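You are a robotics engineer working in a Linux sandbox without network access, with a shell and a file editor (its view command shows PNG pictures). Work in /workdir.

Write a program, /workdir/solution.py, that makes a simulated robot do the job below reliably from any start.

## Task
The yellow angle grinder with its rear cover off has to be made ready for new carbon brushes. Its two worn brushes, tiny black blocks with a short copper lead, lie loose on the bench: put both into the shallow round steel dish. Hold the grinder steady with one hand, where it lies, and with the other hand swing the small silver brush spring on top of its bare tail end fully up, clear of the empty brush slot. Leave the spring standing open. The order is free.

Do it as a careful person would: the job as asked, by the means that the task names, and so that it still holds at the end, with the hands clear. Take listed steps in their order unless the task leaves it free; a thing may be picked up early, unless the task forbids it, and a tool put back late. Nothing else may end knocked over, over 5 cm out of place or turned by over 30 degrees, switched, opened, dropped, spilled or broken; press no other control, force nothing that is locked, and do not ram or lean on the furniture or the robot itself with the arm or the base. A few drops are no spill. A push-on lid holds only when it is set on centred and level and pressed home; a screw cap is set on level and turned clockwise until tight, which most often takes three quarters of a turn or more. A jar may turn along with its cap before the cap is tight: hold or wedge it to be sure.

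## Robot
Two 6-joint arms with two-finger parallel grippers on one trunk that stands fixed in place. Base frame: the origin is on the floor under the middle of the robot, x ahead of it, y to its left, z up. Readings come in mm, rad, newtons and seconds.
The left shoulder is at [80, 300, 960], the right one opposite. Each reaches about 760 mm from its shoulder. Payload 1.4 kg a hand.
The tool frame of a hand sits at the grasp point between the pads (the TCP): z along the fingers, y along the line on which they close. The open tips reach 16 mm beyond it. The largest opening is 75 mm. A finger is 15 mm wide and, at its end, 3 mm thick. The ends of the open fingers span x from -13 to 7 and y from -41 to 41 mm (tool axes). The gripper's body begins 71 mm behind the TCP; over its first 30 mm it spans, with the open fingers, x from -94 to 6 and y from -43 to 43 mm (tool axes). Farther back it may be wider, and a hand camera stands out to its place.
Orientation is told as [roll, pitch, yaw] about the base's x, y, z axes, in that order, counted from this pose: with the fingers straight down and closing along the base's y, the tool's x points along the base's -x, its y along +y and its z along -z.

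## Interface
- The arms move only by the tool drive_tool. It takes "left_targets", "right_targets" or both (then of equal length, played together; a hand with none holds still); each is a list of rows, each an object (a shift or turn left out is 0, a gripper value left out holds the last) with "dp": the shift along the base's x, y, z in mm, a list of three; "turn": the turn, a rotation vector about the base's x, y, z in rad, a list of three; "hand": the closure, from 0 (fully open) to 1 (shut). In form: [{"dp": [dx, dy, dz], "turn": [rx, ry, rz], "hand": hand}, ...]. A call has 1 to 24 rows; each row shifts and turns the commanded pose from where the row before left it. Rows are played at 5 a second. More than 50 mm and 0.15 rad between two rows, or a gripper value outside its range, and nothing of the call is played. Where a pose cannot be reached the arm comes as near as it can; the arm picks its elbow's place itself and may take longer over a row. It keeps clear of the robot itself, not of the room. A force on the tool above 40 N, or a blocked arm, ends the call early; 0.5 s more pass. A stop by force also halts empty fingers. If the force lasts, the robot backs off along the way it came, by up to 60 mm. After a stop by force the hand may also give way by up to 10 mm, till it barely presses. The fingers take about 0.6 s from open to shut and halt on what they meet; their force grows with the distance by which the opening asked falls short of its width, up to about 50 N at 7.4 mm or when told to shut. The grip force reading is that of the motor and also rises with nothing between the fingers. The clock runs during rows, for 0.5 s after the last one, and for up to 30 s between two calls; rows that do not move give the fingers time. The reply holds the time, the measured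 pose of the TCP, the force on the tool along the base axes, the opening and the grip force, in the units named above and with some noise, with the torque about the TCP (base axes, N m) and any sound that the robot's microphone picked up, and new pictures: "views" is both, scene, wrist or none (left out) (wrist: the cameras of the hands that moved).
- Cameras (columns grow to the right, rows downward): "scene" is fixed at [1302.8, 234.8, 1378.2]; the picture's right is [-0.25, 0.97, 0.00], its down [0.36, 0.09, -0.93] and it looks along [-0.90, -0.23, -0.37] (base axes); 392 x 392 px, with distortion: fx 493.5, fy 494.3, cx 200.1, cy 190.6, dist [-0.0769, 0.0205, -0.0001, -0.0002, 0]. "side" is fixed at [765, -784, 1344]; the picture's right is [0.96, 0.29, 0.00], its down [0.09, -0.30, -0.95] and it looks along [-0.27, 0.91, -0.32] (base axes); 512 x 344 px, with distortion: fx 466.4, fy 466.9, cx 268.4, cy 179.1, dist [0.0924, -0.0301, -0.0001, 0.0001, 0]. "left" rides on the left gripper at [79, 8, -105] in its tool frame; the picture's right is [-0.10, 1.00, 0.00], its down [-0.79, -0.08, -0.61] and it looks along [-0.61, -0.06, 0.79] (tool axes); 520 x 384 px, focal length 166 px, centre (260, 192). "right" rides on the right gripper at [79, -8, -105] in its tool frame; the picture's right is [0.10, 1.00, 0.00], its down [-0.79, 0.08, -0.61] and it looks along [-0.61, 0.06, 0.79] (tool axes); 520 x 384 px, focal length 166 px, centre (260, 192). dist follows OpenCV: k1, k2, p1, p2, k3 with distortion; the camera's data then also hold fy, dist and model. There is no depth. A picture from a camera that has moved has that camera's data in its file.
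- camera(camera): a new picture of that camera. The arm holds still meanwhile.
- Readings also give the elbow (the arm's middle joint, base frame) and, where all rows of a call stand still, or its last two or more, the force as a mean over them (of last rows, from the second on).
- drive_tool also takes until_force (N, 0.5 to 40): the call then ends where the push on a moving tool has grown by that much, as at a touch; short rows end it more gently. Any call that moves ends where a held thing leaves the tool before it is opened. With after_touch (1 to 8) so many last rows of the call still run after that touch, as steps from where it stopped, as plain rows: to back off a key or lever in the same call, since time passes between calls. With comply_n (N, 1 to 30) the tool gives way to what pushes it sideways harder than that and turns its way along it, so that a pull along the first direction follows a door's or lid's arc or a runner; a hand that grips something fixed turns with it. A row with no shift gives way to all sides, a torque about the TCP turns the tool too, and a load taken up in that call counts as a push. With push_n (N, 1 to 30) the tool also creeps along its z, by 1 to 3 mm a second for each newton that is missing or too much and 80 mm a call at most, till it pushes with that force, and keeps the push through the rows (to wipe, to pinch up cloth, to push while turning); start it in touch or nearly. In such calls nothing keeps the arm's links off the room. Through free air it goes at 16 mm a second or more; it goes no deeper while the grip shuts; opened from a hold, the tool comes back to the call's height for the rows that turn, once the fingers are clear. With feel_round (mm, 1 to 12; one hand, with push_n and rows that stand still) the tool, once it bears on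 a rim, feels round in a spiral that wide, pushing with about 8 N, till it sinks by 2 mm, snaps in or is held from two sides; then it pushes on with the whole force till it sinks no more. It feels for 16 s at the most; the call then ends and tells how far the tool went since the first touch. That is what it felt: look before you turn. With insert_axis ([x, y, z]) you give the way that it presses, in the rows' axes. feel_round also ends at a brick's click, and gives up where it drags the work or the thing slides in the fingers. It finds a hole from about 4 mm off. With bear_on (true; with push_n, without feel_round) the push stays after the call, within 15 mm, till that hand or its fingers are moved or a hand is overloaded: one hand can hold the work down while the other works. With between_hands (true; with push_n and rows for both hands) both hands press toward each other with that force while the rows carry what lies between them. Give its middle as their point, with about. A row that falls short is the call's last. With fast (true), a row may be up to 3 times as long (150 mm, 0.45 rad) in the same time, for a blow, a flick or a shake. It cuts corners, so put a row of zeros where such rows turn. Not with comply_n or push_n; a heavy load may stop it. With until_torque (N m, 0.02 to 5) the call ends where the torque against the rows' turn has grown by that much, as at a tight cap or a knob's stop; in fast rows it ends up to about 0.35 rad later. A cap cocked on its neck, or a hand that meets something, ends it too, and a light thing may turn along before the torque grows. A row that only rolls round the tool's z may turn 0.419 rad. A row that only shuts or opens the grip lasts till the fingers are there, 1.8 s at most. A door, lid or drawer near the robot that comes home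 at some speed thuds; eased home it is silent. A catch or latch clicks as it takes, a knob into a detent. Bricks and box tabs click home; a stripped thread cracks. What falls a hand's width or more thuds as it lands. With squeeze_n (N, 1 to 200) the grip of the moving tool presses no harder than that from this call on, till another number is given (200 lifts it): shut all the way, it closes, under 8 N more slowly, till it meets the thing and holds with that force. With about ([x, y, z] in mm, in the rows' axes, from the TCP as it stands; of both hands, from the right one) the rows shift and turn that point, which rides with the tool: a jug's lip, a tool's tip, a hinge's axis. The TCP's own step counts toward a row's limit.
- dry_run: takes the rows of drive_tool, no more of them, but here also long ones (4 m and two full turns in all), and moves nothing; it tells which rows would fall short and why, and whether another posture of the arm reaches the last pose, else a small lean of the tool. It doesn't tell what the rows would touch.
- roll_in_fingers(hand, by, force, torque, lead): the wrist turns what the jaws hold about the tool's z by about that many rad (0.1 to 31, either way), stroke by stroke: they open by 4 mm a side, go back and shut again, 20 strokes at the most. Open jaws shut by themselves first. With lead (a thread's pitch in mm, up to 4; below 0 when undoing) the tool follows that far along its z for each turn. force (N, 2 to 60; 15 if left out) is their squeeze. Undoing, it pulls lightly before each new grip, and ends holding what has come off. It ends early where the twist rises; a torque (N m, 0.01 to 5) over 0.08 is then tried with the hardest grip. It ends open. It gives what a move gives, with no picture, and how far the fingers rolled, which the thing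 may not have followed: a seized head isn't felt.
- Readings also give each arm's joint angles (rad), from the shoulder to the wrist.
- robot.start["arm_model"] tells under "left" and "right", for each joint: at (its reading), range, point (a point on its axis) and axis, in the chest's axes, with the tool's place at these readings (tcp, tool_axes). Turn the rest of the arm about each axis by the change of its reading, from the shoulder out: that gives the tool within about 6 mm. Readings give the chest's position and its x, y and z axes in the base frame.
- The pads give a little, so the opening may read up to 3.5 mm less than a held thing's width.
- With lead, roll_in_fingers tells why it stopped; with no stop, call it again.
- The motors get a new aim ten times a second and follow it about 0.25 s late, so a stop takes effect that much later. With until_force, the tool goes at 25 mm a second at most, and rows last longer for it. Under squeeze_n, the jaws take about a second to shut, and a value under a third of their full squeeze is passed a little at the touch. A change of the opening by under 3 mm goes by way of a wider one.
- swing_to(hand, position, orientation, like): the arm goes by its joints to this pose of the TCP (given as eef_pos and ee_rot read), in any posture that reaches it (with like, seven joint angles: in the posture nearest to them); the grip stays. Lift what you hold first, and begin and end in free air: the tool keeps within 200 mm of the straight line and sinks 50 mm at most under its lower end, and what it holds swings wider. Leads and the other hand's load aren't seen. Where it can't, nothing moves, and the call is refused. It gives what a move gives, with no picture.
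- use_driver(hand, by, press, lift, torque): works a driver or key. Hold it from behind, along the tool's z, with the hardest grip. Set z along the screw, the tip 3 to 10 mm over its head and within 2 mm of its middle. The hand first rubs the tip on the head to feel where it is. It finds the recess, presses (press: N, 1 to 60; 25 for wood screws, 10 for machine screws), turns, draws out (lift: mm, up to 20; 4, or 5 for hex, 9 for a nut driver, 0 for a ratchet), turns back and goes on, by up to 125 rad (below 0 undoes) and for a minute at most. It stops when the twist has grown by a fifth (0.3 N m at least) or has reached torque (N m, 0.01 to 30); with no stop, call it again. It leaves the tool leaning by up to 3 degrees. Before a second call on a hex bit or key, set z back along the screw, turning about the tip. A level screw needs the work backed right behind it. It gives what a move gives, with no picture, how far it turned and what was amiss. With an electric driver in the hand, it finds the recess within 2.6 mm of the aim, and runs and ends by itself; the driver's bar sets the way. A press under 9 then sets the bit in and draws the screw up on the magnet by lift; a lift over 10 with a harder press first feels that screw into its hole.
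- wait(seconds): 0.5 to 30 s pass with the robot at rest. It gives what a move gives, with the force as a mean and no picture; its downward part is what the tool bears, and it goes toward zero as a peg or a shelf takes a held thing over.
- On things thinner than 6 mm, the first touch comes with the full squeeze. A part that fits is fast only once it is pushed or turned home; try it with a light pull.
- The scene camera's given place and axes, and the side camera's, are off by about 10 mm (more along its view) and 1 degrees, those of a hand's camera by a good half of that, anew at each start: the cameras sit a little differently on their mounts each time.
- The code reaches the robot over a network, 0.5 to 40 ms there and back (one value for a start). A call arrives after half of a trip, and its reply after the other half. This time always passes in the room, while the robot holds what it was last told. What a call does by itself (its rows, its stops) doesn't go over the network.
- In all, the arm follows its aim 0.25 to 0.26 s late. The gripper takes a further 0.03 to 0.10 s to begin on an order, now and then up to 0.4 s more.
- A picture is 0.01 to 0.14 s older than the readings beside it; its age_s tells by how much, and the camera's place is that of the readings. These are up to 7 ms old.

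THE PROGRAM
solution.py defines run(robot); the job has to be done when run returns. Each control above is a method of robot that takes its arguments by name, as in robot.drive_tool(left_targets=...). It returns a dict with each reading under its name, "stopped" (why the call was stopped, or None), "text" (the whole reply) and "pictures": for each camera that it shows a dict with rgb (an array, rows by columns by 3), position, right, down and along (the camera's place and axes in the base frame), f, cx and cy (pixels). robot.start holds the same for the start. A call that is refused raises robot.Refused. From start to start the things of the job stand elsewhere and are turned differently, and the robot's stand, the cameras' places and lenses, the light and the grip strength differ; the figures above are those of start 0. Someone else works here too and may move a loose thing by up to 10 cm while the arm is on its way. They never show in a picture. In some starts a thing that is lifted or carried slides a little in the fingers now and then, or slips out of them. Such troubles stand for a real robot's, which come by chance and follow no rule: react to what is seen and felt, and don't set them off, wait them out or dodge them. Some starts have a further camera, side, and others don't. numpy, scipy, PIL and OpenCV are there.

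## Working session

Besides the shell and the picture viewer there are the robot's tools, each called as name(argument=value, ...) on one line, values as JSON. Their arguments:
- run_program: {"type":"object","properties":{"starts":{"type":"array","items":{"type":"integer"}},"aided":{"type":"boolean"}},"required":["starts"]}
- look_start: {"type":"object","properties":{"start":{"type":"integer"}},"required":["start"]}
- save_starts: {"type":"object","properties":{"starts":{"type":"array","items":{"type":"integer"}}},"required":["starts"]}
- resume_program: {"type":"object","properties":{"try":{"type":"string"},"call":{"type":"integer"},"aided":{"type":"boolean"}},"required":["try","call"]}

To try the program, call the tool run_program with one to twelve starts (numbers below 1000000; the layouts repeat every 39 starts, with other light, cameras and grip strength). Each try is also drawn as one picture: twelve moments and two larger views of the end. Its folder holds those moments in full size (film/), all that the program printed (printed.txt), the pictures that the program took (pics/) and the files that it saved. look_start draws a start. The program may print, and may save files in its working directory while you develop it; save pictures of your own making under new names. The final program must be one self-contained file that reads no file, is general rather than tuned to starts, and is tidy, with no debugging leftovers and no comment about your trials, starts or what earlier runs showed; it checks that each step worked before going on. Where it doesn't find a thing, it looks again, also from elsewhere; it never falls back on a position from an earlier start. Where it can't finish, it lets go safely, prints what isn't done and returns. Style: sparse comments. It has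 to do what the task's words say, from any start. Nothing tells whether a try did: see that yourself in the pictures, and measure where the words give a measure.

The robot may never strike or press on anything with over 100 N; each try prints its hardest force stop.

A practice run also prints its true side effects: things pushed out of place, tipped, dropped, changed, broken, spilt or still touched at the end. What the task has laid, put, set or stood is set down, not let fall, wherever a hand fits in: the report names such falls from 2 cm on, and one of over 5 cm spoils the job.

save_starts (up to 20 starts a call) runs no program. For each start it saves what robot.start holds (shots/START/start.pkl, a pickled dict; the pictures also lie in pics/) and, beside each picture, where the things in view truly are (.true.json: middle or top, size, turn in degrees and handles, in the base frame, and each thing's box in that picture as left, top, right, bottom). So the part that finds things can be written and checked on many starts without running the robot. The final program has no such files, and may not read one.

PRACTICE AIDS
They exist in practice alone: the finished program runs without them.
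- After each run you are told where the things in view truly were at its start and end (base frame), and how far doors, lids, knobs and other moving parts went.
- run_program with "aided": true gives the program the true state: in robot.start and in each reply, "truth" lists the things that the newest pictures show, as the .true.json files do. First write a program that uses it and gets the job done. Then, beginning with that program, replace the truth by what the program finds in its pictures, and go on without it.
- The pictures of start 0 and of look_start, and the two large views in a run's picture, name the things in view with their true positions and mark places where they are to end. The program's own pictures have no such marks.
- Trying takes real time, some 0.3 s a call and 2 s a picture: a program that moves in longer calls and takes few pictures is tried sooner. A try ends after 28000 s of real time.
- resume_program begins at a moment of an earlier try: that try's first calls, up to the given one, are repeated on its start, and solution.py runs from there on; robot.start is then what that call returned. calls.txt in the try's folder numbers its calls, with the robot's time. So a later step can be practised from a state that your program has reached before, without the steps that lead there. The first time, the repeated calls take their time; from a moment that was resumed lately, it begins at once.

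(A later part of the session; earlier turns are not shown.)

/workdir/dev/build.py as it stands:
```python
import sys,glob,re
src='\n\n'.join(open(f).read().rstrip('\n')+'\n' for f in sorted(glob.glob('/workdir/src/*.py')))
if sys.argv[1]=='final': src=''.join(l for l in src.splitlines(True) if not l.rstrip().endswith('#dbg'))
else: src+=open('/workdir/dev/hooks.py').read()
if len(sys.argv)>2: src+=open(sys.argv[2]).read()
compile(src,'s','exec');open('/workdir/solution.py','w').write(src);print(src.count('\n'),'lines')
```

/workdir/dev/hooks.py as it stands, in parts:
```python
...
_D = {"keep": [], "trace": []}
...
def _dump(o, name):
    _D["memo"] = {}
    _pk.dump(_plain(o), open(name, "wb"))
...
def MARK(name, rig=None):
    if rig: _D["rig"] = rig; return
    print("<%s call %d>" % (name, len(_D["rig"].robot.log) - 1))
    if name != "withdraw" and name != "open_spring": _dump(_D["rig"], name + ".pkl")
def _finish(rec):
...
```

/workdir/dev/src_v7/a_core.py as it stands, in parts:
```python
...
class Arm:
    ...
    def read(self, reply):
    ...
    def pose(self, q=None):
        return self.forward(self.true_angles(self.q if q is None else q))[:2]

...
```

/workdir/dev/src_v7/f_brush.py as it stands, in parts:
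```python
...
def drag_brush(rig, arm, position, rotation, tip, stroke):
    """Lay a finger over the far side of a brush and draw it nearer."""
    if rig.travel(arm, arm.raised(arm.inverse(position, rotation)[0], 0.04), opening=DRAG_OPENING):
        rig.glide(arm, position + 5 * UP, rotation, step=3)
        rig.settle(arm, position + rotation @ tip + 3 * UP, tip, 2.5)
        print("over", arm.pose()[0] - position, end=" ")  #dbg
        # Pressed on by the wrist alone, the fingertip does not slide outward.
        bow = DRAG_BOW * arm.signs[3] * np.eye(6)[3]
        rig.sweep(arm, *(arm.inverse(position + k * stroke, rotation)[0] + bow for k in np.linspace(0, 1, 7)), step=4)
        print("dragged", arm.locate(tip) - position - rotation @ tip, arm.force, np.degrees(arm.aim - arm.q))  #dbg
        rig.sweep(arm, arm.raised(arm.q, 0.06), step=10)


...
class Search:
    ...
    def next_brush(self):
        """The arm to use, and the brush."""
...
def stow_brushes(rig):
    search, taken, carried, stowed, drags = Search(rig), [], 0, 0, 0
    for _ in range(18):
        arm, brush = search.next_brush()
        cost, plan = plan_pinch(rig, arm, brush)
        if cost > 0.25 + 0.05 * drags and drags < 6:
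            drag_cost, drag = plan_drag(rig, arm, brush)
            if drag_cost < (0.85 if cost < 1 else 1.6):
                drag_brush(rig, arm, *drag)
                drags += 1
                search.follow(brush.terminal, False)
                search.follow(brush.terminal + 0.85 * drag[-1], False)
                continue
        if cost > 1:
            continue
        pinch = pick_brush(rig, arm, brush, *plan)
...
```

run_program(starts=[356,357,358,359,360,361])

```text
start 356: the program ran to its end; ended at 406 s after 280 calls; force stops 0; side effects: none; picture: runs/076_start356/film.png
truly, at the start (base frame, mm): worn carbon brush middle [603.0, -135.0, 927.0], turned 107.0 degrees; steel parts dish middle [672.0, -3.0, 941.0], turned 89.0 degrees; used carbon brush middle [650.0, -126.0, 927.0], turned -90.0 degrees; angle grinder middle [531.0, 132.0, 959.0], turned 0.0 degrees; solder spool middle [509.0, 392.0, 938.0], turned -90.0 degrees; rear cover middle [530.0, -291.0, 950.0], turned 1.0 degrees; worn grinding disc middle [530.0, 248.0, 938.0], turned -90.0 degrees; disc guard middle [540.0, 219.0, 940.0], turned to -0.0 degrees (shut -40.0, open 40.0); spindle lock button middle [520.0, 207.0, 1002.0], slid to -0.0 (shut 0.0, open 4.0); cover screw middle [519.0, -458.0, 923.0], turned -140.0 degrees; cross-head screwdriver middle [519.0, -113.0, 928.0], turned -66.0 degrees; grinder switch middle [565.0, 121.0, 963.0], slid to -0.0 (shut 0.0, open 12.0); grinder cord middle [629.0, -381.0, 929.0]; tape measure middle [635.0, 381.0, 937.0], turned -87.0 degrees; side handle middle [464.0, 610.0, 941.0], turned 172.0 degrees; soldering gun middle [587.0, 607.0, 936.0], turned -103.0 degrees
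truly, at the end (base frame, mm): worn carbon brush middle [688.0, -36.0, 941.0], turned -137.0 degrees; steel parts dish middle [672.0, -3.0, 941.0], turned 89.0 degrees; used carbon brush middle [669.0, 12.0, 941.0], turned -84.0 degrees; angle grinder middle [531.0, 132.0, 959.0], turned 0.0 degrees; spindle lock button middle [520.0, 207.0, 1002.0], slid to -0.0 (shut 0.0, open 4.0); guard clamp lever middle [509.0, 271.0, 955.0], turned to -0.0 degrees (shut 0.0, open 70.0); rear cover middle [530.0, -290.0, 950.0], turned 2.0 degrees; worn grinding disc middle [530.0, 248.0, 938.0], turned -90.0 degrees; solder spool middle [509.0, 392.0, 938.0], turned -90.0 degrees; disc guard middle [540.0, 218.0, 940.0], turned to -0.0 degrees (shut -40.0, open 40.0); tape lock slider middle [599.0, 384.0, 937.0], slid to 0.0 (shut 0.0, open 6.0); cross-head screwdriver middle [519.0, -112.0, 928.0], turned -67.0 degrees; cover screw middle [519.0, -458.0, 923.0], turned -140.0 degrees; tape hook middle [603.0, 398.0, 937.0], slid to -0.0 (shut 0.0, open 48.0); grinder switch middle [565.0, 121.0, 963.0], slid to -0.0 (shut 0.0, open 12.0); tape measure middle [635.0, 381.0, 937.0], turned -87.0 degrees
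truly, parts that move: disc guard turns from -40 (shut) to 40 (open) degrees: -0 at the start, -0 to -0 on the way, -0 at the end; spindle lock button slides from 0 (shut) to 4 (open) mm: -0 at the start, -0 to -0 on the way, -0 at the end; grinder switch slides from 0 (shut) to 12 (open) mm: -0 at the start, -0 to -0 on the way, -0 at the end; guard clamp lever turns from 0 (shut) to 70 (open) degrees: -0 at the start, -0 to -0 on the way, -0 at the end; tape lock slider slides from 0 (shut) to 6 (open) mm: 0 at the start, 0 to 0 on the way, 0 at the end; tape hook slides from 0 (shut) to 48 (open) mm: -0 at the start, -0 to -0 on the way, -0 at the end; brush box flap turns from 0 (shut) to 130 (open) degrees: -0 at the start, -0 to -0 on the way, -0 at the end; spare switch rocker turns from -10 (shut) to 10 (open) degrees: -10 at the start, -10 to -10 on the way, -10 at the end
drags 0 leads 2 pinches 2 shut 6.2 4.3 releases 2 hold 55.5 pushes 22 watch 6 80 79

start 357: the program ran to its end; ended at 421 s after 303 calls; force stops 0; side effects: none; picture: runs/076_start357/film.png
truly, at the start (base frame, mm): worn carbon brush middle [657.0, -236.0, 927.0], turned -79.0 degrees; steel parts dish middle [674.0, -2.0, 941.0], turned -94.0 degrees; used carbon brush middle [650.0, -176.0, 927.0], turned -90.0 degrees; angle grinder middle [531.0, 82.0, 959.0], turned 0.0 degrees; solder spool middle [509.0, 342.0, 938.0], turned -90.0 degrees; guard clamp lever middle [509.0, 221.0, 955.0], turned to -0.0 degrees (shut 0.0, open 70.0); rear cover middle [530.0, -341.0, 950.0], turned 1.0 degrees; worn grinding disc middle [530.0, 198.0, 938.0], turned -90.0 degrees; cross-head screwdriver middle [519.0, -163.0, 928.0], turned -66.0 degrees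; disc guard middle [540.0, 169.0, 940.0], turned to -0.0 degrees (shut -40.0, open 40.0); spindle lock button middle [520.0, 157.0, 1002.0], slid to -0.0 (shut 0.0, open 4.0); cover screw middle [519.0, -508.0, 923.0], turned -140.0 degrees; side handle middle [464.0, 560.0, 941.0], turned 172.0 degrees; soldering gun middle [587.0, 557.0, 936.0], turned -103.0 degrees; tape measure middle [635.0, 331.0, 937.0], turned -87.0 degrees; grinder cord middle [629.0, -431.0, 929.0]
truly, at the end (base frame, mm): worn carbon brush middle [653.0, 41.0, 937.0], turned 12.0 degrees; steel parts dish middle [674.0, -2.0, 941.0], turned -94.0 degrees; used carbon brush middle [672.0, 2.0, 937.0], turned -115.0 degrees; angle grinder middle [531.0, 82.0, 959.0], turned 0.0 degrees; rear cover middle [530.0, -340.0, 950.0], turned 1.0 degrees; guard clamp lever middle [509.0, 221.0, 955.0], turned to 0.0 degrees (shut 0.0, open 70.0); solder spool middle [509.0, 342.0, 938.0], turned -90.0 degrees; spindle lock button middle [520.0, 157.0, 1002.0], slid to -0.0 (shut 0.0, open 4.0); cross-head screwdriver middle [519.0, -162.0, 928.0], turned -67.0 degrees; worn grinding disc middle [530.0, 198.0, 938.0], turned -90.0 degrees; disc guard middle [540.0, 169.0, 940.0], turned to -0.0 degrees (shut -40.0, open 40.0); tape lock slider middle [599.0, 334.0, 937.0], slid to 0.0 (shut 0.0, open 6.0); tape hook middle [603.0, 348.0, 937.0], slid to -0.0 (shut 0.0, open 48.0); tape measure middle [635.0, 331.0, 937.0], turned -87.0 degrees; soldering gun middle [587.0, 557.0, 936.0], turned -103.0 degrees; grinder cord middle [629.0, -430.0, 928.0]
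truly, parts that move: guard clamp lever turns from 0 (shut) to 70 (open) degrees: -0 at the start, -0 to -0 on the way, 0 at the end; disc guard turns from -40 (shut) to 40 (open) degrees: -0 at the start, -0 to -0 on the way, -0 at the end; spindle lock button slides from 0 (shut) to 4 (open) mm: -0 at the start, -0 to -0 on the way, -0 at the end; grinder switch slides from 0 (shut) to 12 (open) mm: -0 at the start, -0 to -0 on the way, -0 at the end; tape lock slider slides from 0 (shut) to 6 (open) mm: 0 at the start, 0 to 0 on the way, 0 at the end; tape hook slides from 0 (shut) to 48 (open) mm: -0 at the start, -0 to -0 on the way, -0 at the end; spare switch rocker turns from -10 (shut) to 10 (open) degrees: -10 at the start, -10 to -10 on the way, -10 at the end; brush box flap turns from 0 (shut) to 130 (open) degrees: -0 at the start, -0 to -0 on the way, -0 at the end
drags 0 leads 2 pinches 2 shut 4.2 4.1 releases 2 hold 55.6 pushes 14 21 watch 5 4 77 79

start 358: the program ran to its end; ended at 444 s after 301 calls; force stops 0; side effects: none; picture: runs/076_start358/film.png
truly, at the start (base frame, mm): worn carbon brush middle [597.0, -132.0, 927.0], turned -174.0 degrees; steel parts dish middle [676.0, -21.0, 941.0], turned 89.0 degrees; used carbon brush middle [650.0, -176.0, 927.0], turned -90.0 degrees; angle grinder middle [531.0, 82.0, 959.0], turned 0.0 degrees; solder spool middle [509.0, 342.0, 938.0], turned -90.0 degrees; guard clamp lever middle [509.0, 221.0, 955.0], turned to -0.0 degrees (shut 0.0, open 70.0); rear cover middle [530.0, -341.0, 950.0], turned 1.0 degrees; worn grinding disc middle [530.0, 198.0, 938.0], turned -90.0 degrees; grinder spindle middle [530.0, 197.0, 940.0], turned to 0.0 degrees (shut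 0.0, open 360.0); cross-head screwdriver middle [519.0, -163.0, 928.0], turned -66.0 degrees; disc guard middle [540.0, 169.0, 940.0], turned to -0.0 degrees (shut -40.0, open 40.0); spindle lock button middle [520.0, 157.0, 1002.0], slid to -0.0 (shut 0.0, open 4.0); cover screw middle [519.0, -508.0, 923.0], turned -140.0 degrees; side handle middle [464.0, 560.0, 941.0], turned 172.0 degrees; soldering gun middle [587.0, 557.0, 936.0], turned -103.0 degrees; tape measure middle [635.0, 331.0, 937.0], turned -87.0 degrees
truly, at the end (base frame, mm): worn carbon brush middle [656.0, -55.0, 939.0], turned -169.0 degrees; steel parts dish middle [676.0, -21.0, 941.0], turned 89.0 degrees; used carbon brush middle [679.0, -19.0, 941.0], turned -106.0 degrees; angle grinder middle [531.0, 82.0, 959.0], turned 0.0 degrees; rear cover middle [530.0, -340.0, 950.0], turned 2.0 degrees; guard clamp lever middle [510.0, 221.0, 955.0], turned to -0.0 degrees (shut 0.0, open 70.0); solder spool middle [509.0, 342.0, 938.0], turned -90.0 degrees; spindle lock button middle [520.0, 157.0, 1002.0], slid to -0.0 (shut 0.0, open 4.0); worn grinding disc middle [530.0, 198.0, 938.0], turned -90.0 degrees; cross-head screwdriver middle [519.0, -162.0, 928.0], turned -67.0 degrees; disc guard middle [540.0, 168.0, 940.0], turned to 0.0 degrees (shut -40.0, open 40.0); tape lock slider middle [599.0, 334.0, 937.0], slid to 0.0 (shut 0.0, open 6.0); tape hook middle [603.0, 348.0, 937.0], slid to -0.0 (shut 0.0, open 48.0); tape measure middle [635.0, 331.0, 937.0], turned -87.0 degrees; soldering gun middle [587.0, 557.0, 936.0], turned -103.0 degrees; grinder cord middle [629.0, -430.0, 928.0]
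truly, parts that move: guard clamp lever turns from 0 (shut) to 70 (open) degrees: -0 at the start, -0 to -0 on the way, -0 at the end; grinder spindle turns from 0 (shut) to 360 (open) degrees: 0 at the start, 0 to 0 on the way, 0 at the end; disc guard turns from -40 (shut) to 40 (open) degrees: -0 at the start, -0 to -0 on the way, 0 at the end; spindle lock button slides from 0 (shut) to 4 (open) mm: -0 at the start, -0 to -0 on the way, -0 at the end; grinder switch slides from 0 (shut) to 12 (open) mm: -0 at the start, -0 to -0 on the way, -0 at the end; tape lock slider slides from 0 (shut) to 6 (open) mm: 0 at the start, 0 to 0 on the way, 0 at the end; tape hook slides from 0 (shut) to 48 (open) mm: -0 at the start, -0 to -0 on the way, -0 at the end; spare switch rocker turns from -10 (shut) to 10 (open) degrees: -10 at the start, -10 to -10 on the way, -10 at the end
drags 0 leads 4 pinches 2 shut 4.2 5.0 releases 2 hold 55.5 pushes 20 watch 5 80 80

start 359: the program ran to its end; ended at 474 s after 327 calls; force stops 0; side effects: none; picture: runs/076_start359/film.png
truly, at the start (base frame, mm): worn carbon brush middle [641.0, -166.0, 927.0], turned 20.0 degrees; steel parts dish middle [673.0, 35.0, 941.0], turned 91.0 degrees; used carbon brush middle [650.0, -126.0, 927.0], turned -90.0 degrees; angle grinder middle [531.0, 132.0, 959.0], turned 0.0 degrees; guard clamp lever middle [509.0, 271.0, 955.0], turned to -0.0 degrees (shut 0.0, open 70.0); solder spool middle [509.0, 392.0, 938.0], turned -90.0 degrees; rear cover middle [530.0, -291.0, 950.0], turned 1.0 degrees; worn grinding disc middle [530.0, 248.0, 938.0], turned -90.0 degrees; disc guard middle [540.0, 219.0, 940.0], turned to -0.0 degrees (shut -40.0, open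 40.0); spindle lock button middle [520.0, 207.0, 1002.0], slid to -0.0 (shut 0.0, open 4.0); cover screw middle [519.0, -458.0, 923.0], turned -140.0 degrees; cross-head screwdriver middle [519.0, -113.0, 928.0], turned -66.0 degrees; tape lock slider middle [599.0, 384.0, 937.0], slid to 0.0 (shut 0.0, open 6.0); grinder switch middle [565.0, 121.0, 963.0], slid to -0.0 (shut 0.0, open 12.0); grinder cord middle [629.0, -381.0, 929.0]; tape measure middle [635.0, 381.0, 937.0], turned -87.0 degrees
truly, at the end (base frame, mm): worn carbon brush middle [680.0, 11.0, 937.0], turned 130.0 degrees; steel parts dish middle [673.0, 33.0, 941.0], turned 88.0 degrees; used carbon brush middle [679.0, 43.0, 937.0], turned -76.0 degrees; angle grinder middle [531.0, 132.0, 959.0], turned 0.0 degrees; spindle lock button middle [520.0, 207.0, 1002.0], slid to -0.0 (shut 0.0, open 4.0); guard clamp lever middle [509.0, 271.0, 955.0], turned to -0.0 degrees (shut 0.0, open 70.0); rear cover middle [530.0, -291.0, 950.0], turned 1.0 degrees; worn grinding disc middle [530.0, 248.0, 938.0], turned -90.0 degrees; solder spool middle [509.0, 392.0, 938.0], turned -90.0 degrees; disc guard middle [540.0, 219.0, 940.0], turned to 0.0 degrees (shut -40.0, open 40.0); tape lock slider middle [599.0, 384.0, 937.0], slid to 0.0 (shut 0.0, open 6.0); cross-head screwdriver middle [519.0, -113.0, 928.0], turned -66.0 degrees; tape hook middle [603.0, 398.0, 937.0], slid to -0.0 (shut 0.0, open 48.0); grinder switch middle [565.0, 121.0, 963.0], slid to -0.0 (shut 0.0, open 12.0); tape measure middle [635.0, 381.0, 937.0], turned -87.0 degrees; grinder cord middle [629.0, -381.0, 929.0]
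truly, parts that move: guard clamp lever turns from 0 (shut) to 70 (open) degrees: -0 at the start, -0 to -0 on the way, -0 at the end; disc guard turns from -40 (shut) to 40 (open) degrees: -0 at the start, -0 to -0 on the way, 0 at the end; spindle lock button slides from 0 (shut) to 4 (open) mm: -0 at the start, -0 to -0 on the way, -0 at the end; tape lock slider slides from 0 (shut) to 6 (open) mm: 0 at the start, 0 to 0 on the way, 0 at the end; grinder switch slides from 0 (shut) to 12 (open) mm: -0 at the start, -0 to -0 on the way, -0 at the end; tape hook slides from 0 (shut) to 48 (open) mm: -0 at the start, -0 to -0 on the way, -0 at the end; brush box flap turns from 0 (shut) to 130 (open) degrees: -0 at the start, -0 to -0 on the way, -0 at the end; spare switch rocker turns from -10 (shut) to 10 (open) degrees: -10 at the start, -10 to -10 on the way, -10 at the end
drags 0 leads 2 pinches 2 shut 6.7 4.5 releases 2 hold 55.6 pushes 16 15 watch 5 52 80 84

start 360: the program ran to its end; ended at 402 s after 286 calls; force stops 0; side effects: none; picture: runs/076_start360/film.png
truly, at the start (base frame, mm): worn carbon brush middle [651.0, -185.0, 927.0], turned 40.0 degrees; steel parts dish middle [665.0, -70.0, 941.0], turned -90.0 degrees; used carbon brush middle [650.0, -226.0, 927.0], turned -90.0 degrees; angle grinder middle [531.0, 32.0, 959.0], turned 0.0 degrees; solder spool middle [509.0, 292.0, 938.0], turned -90.0 degrees; cross-head screwdriver middle [519.0, -213.0, 928.0], turned -66.0 degrees; rear cover middle [530.0, -391.0, 950.0], turned 1.0 degrees; guard clamp lever middle [509.0, 171.0, 955.0], turned to -0.0 degrees (shut 0.0, open 70.0); side handle middle [464.0, 510.0, 941.0], turned 172.0 degrees; flange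 nut middle [530.0, 148.0, 933.0], turned -90.0 degrees; worn grinding disc middle [530.0, 148.0, 938.0], turned -90.0 degrees; grinder spindle middle [530.0, 147.0, 940.0], turned to 0.0 degrees (shut 0.0, open 360.0); soldering gun middle [587.0, 507.0, 936.0], turned -103.0 degrees; disc guard middle [540.0, 119.0, 940.0], turned to -0.0 degrees (shut -40.0, open 40.0); spindle lock button middle [520.0, 107.0, 1002.0], slid to -0.0 (shut 0.0, open 4.0); cover screw middle [519.0, -558.0, 923.0], turned -140.0 degrees
truly, at the end (base frame, mm): worn carbon brush middle [640.0, -100.0, 939.0], turned 24.0 degrees; steel parts dish middle [665.0, -70.0, 941.0], turned -90.0 degrees; used carbon brush middle [661.0, -53.0, 941.0], turned -63.0 degrees; angle grinder middle [531.0, 32.0, 959.0], turned 0.0 degrees; upper brush spring middle [542.0, -39.0, 973.0], turned to 80.0 degrees (shut 0.0, open 80.0); solder spool middle [509.0, 292.0, 938.0], turned -90.0 degrees; rear cover middle [530.0, -391.0, 950.0], turned 1.0 degrees; cross-head screwdriver middle [519.0, -213.0, 928.0], turned -66.0 degrees; guard clamp lever middle [509.0, 171.0, 955.0], turned to -0.0 degrees (shut 0.0, open 70.0); tape lock slider middle [599.0, 284.0, 937.0], slid to 0.0 (shut 0.0, open 6.0); spindle lock button middle [520.0, 107.0, 1002.0], slid to -0.0 (shut 0.0, open 4.0); tape hook middle [603.0, 298.0, 937.0], slid to -0.0 (shut 0.0, open 48.0); worn grinding disc middle [530.0, 147.0, 938.0], turned -90.0 degrees; soldering gun middle [587.0, 507.0, 936.0], turned -103.0 degrees; tape measure middle [635.0, 281.0, 937.0], turned -87.0 degrees; disc guard middle [540.0, 119.0, 940.0], turned to -0.0 degrees (shut -40.0, open 40.0)
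truly, parts that move: guard clamp lever turns from 0 (shut) to 70 (open) degrees: -0 at the start, -0 to -0 on the way, -0 at the end; grinder spindle turns from 0 (shut) to 360 (open) degrees: 0 at the start, 0 to 0 on the way, 0 at the end; disc guard turns from -40 (shut) to 40 (open) degrees: -0 at the start, -0 to -0 on the way, -0 at the end; spindle lock button slides from 0 (shut) to 4 (open) mm: -0 at the start, -0 to -0 on the way, -0 at the end; grinder switch slides from 0 (shut) to 12 (open) mm: -0 at the start, -0 to -0 on the way, -0 at the end; tape lock slider slides from 0 (shut) to 6 (open) mm: 0 at the start, 0 to 0 on the way, 0 at the end; tape hook slides from 0 (shut) to 48 (open) mm: -0 at the start, -0 to -0 on the way, -0 at the end; spare switch rocker turns from -10 (shut) to 10 (open) degrees: -10 at the start, -10 to -10 on the way, -10 at the end
drags 0 leads 3 pinches 2 shut 5.5 4.2 releases 2 hold 54.8 pushes 16 watch 6 78 79

start 361: the program ran to its end; ended at 385 s after 267 calls; force stops 0; side effects: none; picture: runs/076_start361/film.png
truly, at the start (base frame, mm): worn carbon brush middle [546.0, -50.0, 927.0], turned -85.0 degrees; steel parts dish middle [534.0, 73.0, 941.0], turned 91.0 degrees; used carbon brush middle [500.0, -76.0, 927.0], turned -90.0 degrees; angle grinder middle [381.0, 182.0, 959.0], turned 0.0 degrees; spindle lock button middle [370.0, 257.0, 1002.0], slid to -0.0 (shut 0.0, open 4.0); guard clamp lever middle [359.0, 321.0, 955.0], turned to -0.0 degrees (shut 0.0, open 70.0); worn grinding disc middle [380.0, 298.0, 938.0], turned -90.0 degrees; disc guard middle [390.0, 269.0, 940.0], turned to -0.0 degrees (shut -40.0, open 40.0); grinder switch middle [415.0, 171.0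, 963.0], slid to -0.0 (shut 0.0, open 12.0); solder spool middle [359.0, 442.0, 938.0], turned -90.0 degrees; tape hook middle [453.0, 448.0, 937.0], slid to -0.0 (shut 0.0, open 48.0); tape measure middle [485.0, 431.0, 937.0], turned -87.0 degrees; blue lead middle [540.0, 316.0, 921.0], turned -76.0 degrees; spare switch middle [545.0, 390.0, 927.0], turned -80.0 degrees; rear cover middle [380.0, -241.0, 950.0], turned 1.0 degrees; steel rod middle [503.0, -457.0, 923.0], turned -96.0 degrees
truly, at the end (base frame, mm): worn carbon brush middle [529.0, 36.0, 939.0], turned -103.0 degrees; steel parts dish middle [534.0, 73.0, 941.0], turned 91.0 degrees; used carbon brush middle [534.0, 80.0, 941.0], turned -104.0 degrees; angle grinder middle [381.0, 182.0, 959.0], turned 1.0 degrees; spindle lock button middle [370.0, 257.0, 1002.0], slid to -0.0 (shut 0.0, open 4.0); guard clamp lever middle [359.0, 321.0, 955.0], turned to -0.0 degrees (shut 0.0, open 70.0); disc guard middle [390.0, 269.0, 940.0], turned to -0.0 degrees (shut -40.0, open 40.0); worn grinding disc middle [380.0, 297.0, 938.0], turned -89.0 degrees; rear cover middle [380.0, -240.0, 950.0], turned 2.0 degrees; grinder switch middle [416.0, 171.0, 963.0], slid to -0.0 (shut 0.0, open 12.0); grinder cord middle [479.0, -330.0, 928.0]; blue lead middle [540.0, 316.0, 921.0], turned -76.0 degrees; tape lock slider middle [449.0, 434.0, 937.0], slid to 0.0 (shut 0.0, open 6.0); tape measure middle [485.0, 431.0, 937.0], turned -87.0 degrees; spare switch rocker middle [534.0, 388.0, 927.0], turned to -10.0 degrees (shut -10.0, open 10.0); spare switch middle [545.0, 390.0, 927.0], turned -80.0 degrees
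truly, parts that move: spindle lock button slides from 0 (shut) to 4 (open) mm: -0 at the start, -0 to -0 on the way, -0 at the end; guard clamp lever turns from 0 (shut) to 70 (open) degrees: -0 at the start, -0 to -0 on the way, -0 at the end; disc guard turns from -40 (shut) to 40 (open) degrees: -0 at the start, -0 to -0 on the way, -0 at the end; grinder switch slides from 0 (shut) to 12 (open) mm: -0 at the start, -0 to -0 on the way, -0 at the end; tape hook slides from 0 (shut) to 48 (open) mm: -0 at the start, -0 to -0 on the way, -0 at the end; brush box flap turns from 0 (shut) to 130 (open) degrees: -0 at the start, -0 to -0 on the way, -0 at the end; upper brush spring turns from 0 (shut) to 80 (open) degrees: 0 at the start, 0 to 80 on the way, 80 at the end; spare switch rocker turns from -10 (shut) to 10 (open) degrees: -10 at the start, -10 to -10 on the way, -10 at the end
drags 0 leads 2 pinches 2 shut 4.9 4.4 releases 2 hold 54.5 pushes 20 watch 5 79 78
```

```bash
cd /workdir; python - <<'E'
import re
p='src/f_brush.py';s=open(p).read()
s=s.replace("if drag_cost < (0.85 if cost < 1 else 1.6):","if drag_cost < min(3 * cost, 2.5):")
s=s.replace("        arm, brush = search.next_brush()\n","        arm, brush = search.next_brush()\n        MARK('brush%d' % _)  #dbg\n")
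s=s.replace("""        print("over", arm.pose()[0] - position, end=" ")  #dbg\n""","""        print("over", arm.pose()[0] - position, end=" ")  #dbg\n""")
open(p,'w').write(s)
p='dev/hooks.py';s=open(p).read()
s=s.replace("""    if name != "withdraw" and name != "open_spring": _dump(_D["rig"], name + ".pkl")""","""    if name.startswith("brush"):
        if _D.get("save"): _dump(_D["rig"], name + ".pkl")
    elif name in ("map_room", "held"): _dump(_D["rig"], name + ".pkl")""")
open(p,'w').write(s)
open('dev/x_save.py','w').write("\n_D['save']=True\n")
E
python dev/build.py dev dev/x_save.py; df -h /workdir | tail -1; du -sh runs
```

```text
1746 lines
/dev/vda        252G  7.7G   74G  10% /
5.7G	runs
```

run_program(starts=[365,404])

```text
start 365: the program ran to its end; ended at 1432 s after 888 calls; force stops 0; side effects: none; picture: runs/077_start365/film.png
truly, at the start (base frame, mm): worn carbon brush middle [787.0, -50.0, 927.0], turned 13.0 degrees; steel parts dish middle [720.0, 68.0, 941.0], turned 4.0 degrees; used carbon brush middle [700.0, -76.0, 927.0], turned -90.0 degrees; angle grinder middle [581.0, 182.0, 959.0], turned 0.0 degrees; worn grinding disc middle [580.0, 298.0, 938.0], turned -90.0 degrees; disc guard middle [590.0, 269.0, 940.0], turned to -0.0 degrees (shut -40.0, open 40.0); rear cover middle [580.0, -241.0, 950.0], turned 1.0 degrees; cover screw middle [569.0, -408.0, 923.0], turned -140.0 degrees; spindle lock button middle [570.0, 257.0, 1002.0], slid to -0.0 (shut 0.0, open 4.0); solder spool middle [559.0, 442.0, 938.0], turned -90.0 degrees; grinder switch middle [615.0, 171.0, 963.0], slid to -0.0 (shut 0.0, open 12.0); cross-head screwdriver middle [569.0, -63.0, 928.0], turned -66.0 degrees;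 grinder cord middle [679.0, -331.0, 929.0]; tape lock slider middle [649.0, 434.0, 937.0], slid to 0.0 (shut 0.0, open 6.0); tape hook middle [653.0, 448.0, 937.0], slid to -0.0 (shut 0.0, open 48.0); tape measure middle [685.0, 431.0, 937.0], turned -87.0 degrees
truly, at the end (base frame, mm): worn carbon brush middle [798.0, -48.0, 925.0], turned 19.0 degrees; steel parts dish middle [720.0, 68.0, 941.0], turned 4.0 degrees; used carbon brush middle [717.0, 61.0, 937.0], turned -75.0 degrees; angle grinder middle [581.0, 182.0, 959.0], turned 1.0 degrees; spindle lock button middle [570.0, 257.0, 1002.0], slid to -0.0 (shut 0.0, open 4.0); guard clamp lever middle [559.0, 321.0, 955.0], turned to -0.0 degrees (shut 0.0, open 70.0); rear cover middle [580.0, -240.0, 950.0], turned 3.0 degrees; worn grinding disc middle [580.0, 298.0, 938.0], turned -89.0 degrees; disc guard middle [590.0, 269.0, 940.0], turned to -0.0 degrees (shut -40.0, open 40.0); solder spool middle [559.0, 442.0, 938.0], turned -90.0 degrees; grinder switch middle [616.0, 171.0, 963.0], slid to -0.0 (shut 0.0, open 12.0); cross-head screwdriver middle [569.0, -62.0, 928.0], turned -67.0 degrees; grinder cord middle [680.0, -330.0, 928.0]; tape lock slider middle [649.0, 434.0, 937.0], slid to 0.0 (shut 0.0, open 6.0); tape hook middle [653.0, 448.0, 937.0], slid to -0.0 (shut 0.0, open 48.0); tape measure middle [685.0, 431.0, 937.0], turned -87.0 degrees
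truly, parts that move: disc guard turns from -40 (shut) to 40 (open) degrees: -0 at the start, -0 to -0 on the way, -0 at the end; spindle lock button slides from 0 (shut) to 4 (open) mm: -0 at the start, -0 to -0 on the way, -0 at the end; grinder switch slides from 0 (shut) to 12 (open) mm: -0 at the start, -0 to -0 on the way, -0 at the end; tape lock slider slides from 0 (shut) to 6 (open) mm: 0 at the start, 0 to 0 on the way, 0 at the end; tape hook slides from 0 (shut) to 48 (open) mm: -0 at the start, -0 to -0 on the way, -0 at the end; guard clamp lever turns from 0 (shut) to 70 (open) degrees: -0 at the start, -0 to -0 on the way, -0 at the end; brush box flap turns from 0 (shut) to 130 (open) degrees: -0 at the start, -0 to -0 on the way, -0 at the end; upper brush spring turns from 0 (shut) to 80 (open) degrees: 0 at the start, 0 to 80 on the way, 80 at the end
drags 4 leads 40 pinches 12 shut 6.5 releases 1 hold 58.5 pushes 19 20 watch 3 8 81 83
Not done: the brushes are not both in the dish (no further brush is to

start 404: the program ran to its end; ended at 1281 s after 801 calls; force stops 0; side effects: none; picture: runs/077_start404/film.png
truly, at the start (base frame, mm): worn carbon brush middle [787.0, -50.0, 927.0], turned 13.0 degrees; steel parts dish middle [720.0, 68.0, 941.0], turned 4.0 degrees; used carbon brush middle [700.0, -76.0, 927.0], turned -90.0 degrees; angle grinder middle [581.0, 182.0, 959.0], turned 0.0 degrees; worn grinding disc middle [580.0, 298.0, 938.0], turned -90.0 degrees; rear cover middle [580.0, -241.0, 950.0], turned 1.0 degrees; disc guard middle [590.0, 269.0, 940.0], turned to -0.0 degrees (shut -40.0, open 40.0); cover screw middle [569.0, -408.0, 923.0], turned -140.0 degrees; spindle lock button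 middle [570.0, 257.0, 1002.0], slid to -0.0 (shut 0.0, open 4.0); solder spool middle [559.0, 442.0, 938.0], turned -90.0 degrees; grinder switch middle [615.0, 171.0, 963.0], slid to -0.0 (shut 0.0, open 12.0); cross-head screwdriver middle [569.0, -63.0, 928.0], turned -66.0 degrees; grinder cord middle [679.0, -331.0, 929.0]; tape lock slider middle [649.0, 434.0, 937.0], slid to 0.0 (shut 0.0, open 6.0); tape hook middle [653.0, 448.0, 937.0], slid to -0.0 (shut 0.0, open 48.0); tape measure middle [685.0, 431.0, 937.0], turned -87.0 degrees
truly, at the end (base frame, mm): worn carbon brush middle [803.0, -46.0, 925.0], turned 20.0 degrees; steel parts dish middle [720.0, 67.0, 941.0], turned 2.0 degrees; used carbon brush middle [736.0, 67.0, 941.0], turned -72.0 degrees; angle grinder middle [581.0, 182.0, 959.0], turned 1.0 degrees; spindle lock button middle [570.0, 257.0, 1002.0], slid to -0.0 (shut 0.0, open 4.0); guard clamp lever middle [559.0, 321.0, 955.0], turned to -0.0 degrees (shut 0.0, open 70.0); rear cover middle [580.0, -240.0, 950.0], turned 3.0 degrees; worn grinding disc middle [580.0, 298.0, 938.0], turned -89.0 degrees; disc guard middle [590.0, 269.0, 940.0], turned to 0.0 degrees (shut -40.0, open 40.0); solder spool middle [559.0, 442.0, 938.0], turned -90.0 degrees; grinder switch middle [616.0, 171.0, 963.0], slid to -0.0 (shut 0.0, open 12.0); cross-head screwdriver middle [569.0, -62.0, 928.0], turned -67.0 degrees; grinder cord middle [679.0, -330.0, 928.0]; tape lock slider middle [649.0, 434.0, 937.0], slid to 0.0 (shut 0.0, open 6.0); tape hook middle [653.0, 448.0, 937.0], slid to -0.0 (shut 0.0, open 48.0); tape measure middle [685.0, 431.0, 937.0], turned -87.0 degrees
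truly, parts that move: disc guard turns from -40 (shut) to 40 (open) degrees: -0 at the start, -0 to -0 on the way, 0 at the end; spindle lock button slides from 0 (shut) to 4 (open) mm: -0 at the start, -0 to -0 on the way, -0 at the end; grinder switch slides from 0 (shut) to 12 (open) mm: -0 at the start, -0 to -0 on the way, -0 at the end; tape lock slider slides from 0 (shut) to 6 (open) mm: 0 at the start, 0 to 0 on the way, 0 at the end; tape hook slides from 0 (shut) to 48 (open) mm: -0 at the start, -0 to -0 on the way, -0 at the end; guard clamp lever turns from 0 (shut) to 70 (open) degrees: -0 at the start, -0 to -0 on the way, -0 at the end; brush box flap turns from 0 (shut) to 130 (open) degrees: -0 at the start, -0 to -0 on the way, -0 at the end; upper brush spring turns from 0 (shut) to 80 (open) degrees: 0 at the start, 0 to 80 on the way, 80 at the end
drags 6 leads 40 pinches 15 shut 6.5 releases 1 hold 58.5 pushes 27 watch 3 80 81
Not done: the brushes are not both in the dish (no further brush is to
```

```bash
cd /workdir; for s in 365 404; do sed -n '10,36p' runs/077_start$s/dbg.txt | grep -v '^$' | cut -c1-210; echo; done; ls -la runs/077_start365/*.pkl | head -5; rm runs/077*/brush[4-9].pkl runs/077*/brush1?.pkl
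```

```text
dish [0. 2. 0.] 0.78 0.48 [ -7. -13. -26.] 0.22 [ -6.  -5. -26.] 
lead 0.34 [790. -50. 932.] False right 3 dish [ 0. -4.  0.] 0.43 [0.45 bulk 0.03 copper 0.26 block 1.00] gold 0.26 close 0.45 [ 1.8  0.  -3.1] w [14.  0.  0.]
<brush1 call 132>
pinch cost 0.57 lean 1.26 tilt -0.87 open 13 bend 0.44 gap 3.9 [ 3.2 -1.2  0.4] others 9
drag cost 1.01 reach 767 [0.24, 1.3, -1.57, 9.88] bend 0.60 gap 14.2
over [0.2 0.1 1.9] dragged [-51.  -25.8 -17.5] [ 6.3  3.  -0.1] [-0.5 -0.6  1.3  2.  -0.3  0.3]
lead 1.00 [753. -75. 919.] False right 3 dish [ 2.  2. -4.] 0.33 [0.04 bulk 0.00 copper 0.03 block 0.29] gold 0.00 close 0.00 [20.1 24.6 11.6] w [42.  0.  0.]
lead 1.00 [792. -50. 919.] False right 3 dish [ 0.  2. -2.] 0.30 [0.46 bulk 0.01 copper 0.22 block 0.96] gold 0.37 close 0.46 [8.9 4.1 0.7] w [69.  0. 90.]
<brush2 call 168>
pinch cost 1.70 lean 1.23 tilt -0.85 open 12 bend 0.44 gap 5.5 [ 8.7 -1.1 14.9] others 0
drag cost 2.08 reach 773 [0.25, 1.23, -1.57, 0.92] bend 0.44 gap 13.3
over [-0.3  0.4  3.8] dragged [-50.5 -23.   -9.7] [6.9 3.3 0.7] [-0.3 -0.5  1.6  2.7  0.1  0.6]
lead 1.00 [762. -71. 919.] False right 3 dish  0.28 [0.25 bulk 0.00 copper 0.26 block 1.00] gold 0.34 [0.50 bulk 0.02 copper 0.29 block 1.00] gold 0.39 close 0.50 [31.  24.1  8.9] w [15.  0.  0.]
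<brush3 call 199>
pinch cost 0.60 lean 1.27 tilt -0.87 open 14 bend 0.44 gap 2.3 [ 4.  -1.6  1.4] others 3
drag cost 1.16 reach 769 [0.25, 1.31, -1.57, 8.68] bend 0.59 gap 13.3
over [0.2 0.2 0.8] dragged [-52.7 -23.9 -17.6] [ 6.1  3.  -0.5] [-0.4 -0.3  0.6  2.5 -0.2  0.3]
lead 1.00 [755. -72. 919.] False right 3 dish [ 2.  4. -4.] 0.32 [0.08 bulk 0.00 copper 0.05 block 0.36] gold 0.01 close 0.00 [27.8 13.1 13.6] w [242.   0.   0.]
lead 1.00 [793. -47. 919.] False right 3 dish [ 0.  4. -4.] 0.31 [0.44 bulk 0.01 copper 0.21 block 0.87] gold 0.37 close 0.44 [7.4 2.  1.5] w [194. 240.   0.]
<brush4 call 240>
pinch cost 1.62 lean 1.24 tilt -0.85 open 12 bend 0.44 gap 3.9 [ 7.7 -1.8 14.2] others 0
drag cost 1.83 reach 773 [0.25, 1.26, -1.57, 3.14] bend 0.44 gap 12.5

dish [0. 0. 0.] 0.79 0.48 [ 17.  -5. -16.] 0.04 [  9.   5. -26.] 
lead 0.35 [790. -51. 931.] False right 3 dish [ 0. -4.  2.] 0.46 [0.56 bulk 0.03 copper 0.23 block 1.00] gold 0.34 close 0.56 [ 1.3  2.6 -1.2] w [14.  0.  0.]
<brush1 call 125>
pinch cost 0.57 lean 1.26 tilt -0.87 open 16 bend 0.44 gap 5.4 [ 2.9 -0.9  0.2] others 13
drag cost 0.99 reach 767 [0.23, 1.3, -1.58, 8.92] bend 0.63 gap 15.1
over [-0.3  0.4  5. ] dragged [-52.4 -26.5 -17.3] [ 6.8  3.9 -0.3] [-0.3 -0.2  0.6  2.4  0.   0.5]
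lead 1.00 [752. -73. 918.] False right 3 dish [ 4.  4. -4.] 0.32 [0.06 bulk 0.00 copper 0.02 block 0.14] gold -0.01 close 0.00 [-8.2  4.1 -0.6] w [217.   0. -90.]
lead 1.00 [791. -49. 918.] False right 3 dish [-4.  0. -4.] 0.30 [0.54 bulk 0.00 copper 0.24 block 0.99] gold 0.37 close 0.54 [ 0.8  0.3 11.4] w [18.  0.  0.]
<brush2 call 159>
pinch cost 0.54 lean 1.27 tilt -0.88 open 14 bend 0.43 gap 4.2 [ 2.4 -0.8 -0.1] others 0
drag cost 1.05 reach 767 [0.23, 1.3, -1.59, 9.0] bend 0.61 gap 14.7
over [ 0.4 -0.8  4. ] dragged [-52.7 -24.9 -17.2] [ 7.2  3.6 -0.7] [-0.2 -0.2  0.4  2.8  0.2  0.5]
lead 1.00 [753. -73. 918.] False right 3 dish  0.27 [0.07 bulk 0.00 copper 0.02 block 0.13] gold -0.02 close 0.00 [-9.   4.5 -0.4] w [201.   0. -90.]
lead 1.00 [792. -48. 918.] False right 3 dish [ 2.  0. -2.] 0.34 [0.54 bulk 0.00 copper 0.21 block 0.97] gold 0.40 close 0.54 [9.8 3.5 1.2] w [18. 60.  0.]
<brush3 call 197>
pinch cost 1.38 lean 1.24 tilt -0.86 open 12 bend 0.44 gap 4.6 [ 7.6 -0.5 14.9] others 0
drag cost 1.79 reach 774 [0.23, 1.26, -1.57, 3.0] bend 0.44 gap 13.9
over [-0.5 -1.6  4.7] dragged [-52.7 -24.7 -12. ] [10.9  3.8  0. ] [-0.2  0.   0.5  2.9  0.2  0.6]
lead 1.00 [763. -69. 918.] False right 3 dish [-2. -6.  2.] 0.37 [0.06 bulk 0.00 copper 0.01 block 0.13] gold -0.01 close 0.00 [-18.6  -0.2  -0.2] w [189.   0. -90.]
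lead 1.00 [802. -45. 918.] False right 3 dish [ 2.  0. -2.] 0.41 [0.58 bulk 0.01 copper 0.26 block 1.00] gold 0.44 close 0.58 [-4.6 -2.2  9.9] w [17.  0.  0.]
<brush4 call 235>

-rw-r--r-- 1 agent agent  32658412 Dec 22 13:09 runs/077_start365/brush0.pkl
-rw-r--r-- 1 agent agent  42241715 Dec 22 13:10 runs/077_start365/brush1.pkl
-rw-r--r-- 1 agent agent 103000881 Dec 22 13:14 runs/077_start365/brush10.pkl
-rw-r--r-- 1 agent agent 117278739 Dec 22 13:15 runs/077_start365/brush11.pkl
-rw-r--r-- 1 agent agent  48491929 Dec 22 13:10 runs/077_start365/brush2.pkl
```

```bash
cd /workdir; sed -n '/^def plan_drag/,/^def pick_brush/p' dev/src_side/f_brush.py | grep -v '#dbg' | cut -c1-170 | head -60; grep -l "dragged" runs/0[5-7]*/dbg.txt | while read f; do echo -n "$f $(grep -c dragged $f) "; grep -m1 "drag cost" $f | cut -c1-70; done | tail -12
```

```text
def plan_drag(rig, arm, brush):
    """A flat hand's pose with the lower finger's slanted edge at the brush, and a stroke that sweeps it nearer."""
    middle = np.r_[(brush.grips[1] + brush.points.mean(0))[:2] / 2, brush.floor]
    low = brush.points[brush.points[:, 2] < brush.floor + 7] - middle
    inward = -heading(arm.azimuth(middle))
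    corners = grid([-94, 6], [-43, 43], [-68])

    def unpack(plans):
        rotation, beyond, length = attitude(*plans[:, :3].T), plans[:, 3:4], plans[:, 4:].clip(15, 50)
        ahead, edge = unit(rotation[:, :, 2] * [1, 1, 0]), unit(-rotation[:, :, 0] * [1, 1, 0])
        tip = np.sign(rotation[:, 2, 1:2]) * [0, -DRAG_OPENING / 2 - FINGERTIP_THICKNESS, 0] + [-TIP_HALF_WIDTH, 0, TIP_END]
        aside = ((edge + 0.47 * ahead) @ low.T).min(1, keepdims=True) - 0.47 * beyond
        position = middle + beyond * ahead + aside * edge - np.einsum("nij,nj->ni", rotation, tip)
        return position, rotation, length * unit(edge - DRAG_FRICTION * ahead)

    def cost(plans):
        position, rotation, stroke = unpack(plans)
        strain = np.maximum(*(rig.strain(arm, p, rotation, DRAG_OPENING, 10, 9) for p in (position, position + stroke)))
        crowded = (1 - rig.room.gaps(middle + 8 * UP + stroke[:, None] * np.c_[[0.4, 0.7, 1]]).min(1) / 25).clip(0)
        grounded = (1 - (position[:, 2] + (rotation[:, 2] @ corners.T).min(1) - brush.floor) / 5).clip(0)
        return (strain + 1.5 * crowded ** 2 + 4 * grounded ** 2 + 2 * (plans[:, 3] / 14 - 1) ** 2 + (1 - stroke @ inward / 45) ** 2
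                + 6 * rotation[:, 2, 0] ** 2 + 2 * (plans[:, 1] - 1.25) ** 2)

    plans = np.c_[rig.angles(arm, middle, 20000), rig.rng.uniform([3, 15], [17, 50], (20000, 2))]
    best, least = evolve(rig.rng, cost, plans, [0.12, 0.08, 0.15, 2, 5])
    position, rotation, stroke = (part[0] for part in unpack(best))
    return (position, rotation, stroke) if least < BARRED else None


def drag_brush(rig, arm, brush, position, rotation, stroke):
    """Sweep a brush that cannot be pinched where it is nearer; return where it should be."""
    stations = np.array([arm.inverse(position + share * stroke, rotation)[0] for share in np.linspace(0, 1, 7)])
    across = np.cross(UP, heading(arm.azimuth(position)))
    swing = np.sign(stroke @ across) * arm.signs[0] * np.eye(6)[0] / arm.reach(position)
    across *= np.sign(stroke @ across)
    if not rig.travel(arm, arm.raised(stations[0] - 9 * swing, 0.04), opening=DRAG_OPENING):
        return brush.terminal
    rig.glide(arm, *arm.pose(arm.raised(stations[0] - 9 * swing, 0.005)), step=4)
    rig.sweep(arm, arm.aim + DRAG_BOW * arm.signs[3] * np.eye(6)[3], step=4)
    # The arm is soft sideways, so it swings up to the brush before it draws back.
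    for _ in range(8):
        short = (position - arm.pose()[0]) @ across
        if short < 0 or not rig.sweep(arm, arm.aim + (short + 2) * swing, step=3):
            break
    lead = arm.aim - stations[0]
    for part in stations[1:4], stations[4:]:
        rig.sweep(arm, *(part + lead), step=4)
    rig.sweep(arm, stations[-2], arm.raised(stations[-2], 0.06), step=6)
    return brush.terminal + 0.5 * stroke


def pick_brush(rig, arm, brush, planned, rotation, opening):
runs/064_start283/dbg.txt 1 drag cost 0.47 reach 499 [-0.89, 0.75, -1.57, 17.01] bend 1.05 gap 39.
runs/077_start365/dbg.txt 4 drag cost 1.01 reach 767 [0.24, 1.3, -1.57, 9.88] bend 0.60 gap 14.2
runs/077_start404/dbg.txt 6 drag cost 0.99 reach 767 [0.23, 1.3, -1.58, 8.92] bend 0.63 gap 15.1
```

```bash
cd /workdir; ls runs/077_start365/film | head -20; python - <<'E'
import cv2,glob,numpy as np
fs=sorted(glob.glob('/workdir/runs/074_start345/film/*'))
print([ (f.split('/')[-1],cv2.imread(f).shape) for f in fs if f.endswith('png')][:3])
ims=[cv2.imread(f) for f in fs if f.endswith('png')]
a=[cv2.resize(ims[4][40:240,0:200],None,fx=2.5,fy=2.5,interpolation=cv2.INTER_CUBIC),cv2.resize(ims[5][130:330,0:200],None,fx=2.5,fy=2.5,interpolation=cv2.INTER_CUBIC),cv2.resize(ims[8][120:320,0:200],None,fx=2.5,fy=2.5,interpolation=cv2.INTER_CUBIC)]
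cv2.imwrite('/workdir/dev/m1.png',(255*(np.hstack(a)/255)**.6).astype(np.uint8))
E
```

```text
00_0s.png
01_39s.png
02_99s.png
03_143s.png
04_219s.png
05_351s.png
06_489s.png
07_755s.png
08_885s.png
09_1043s.png
10_1288s.png
11_1432s.png
[('00_0s.png', (400, 640, 3)), ('01_28s.png', (400, 640, 3)), ('02_53s.png', (400, 640, 3))]
```

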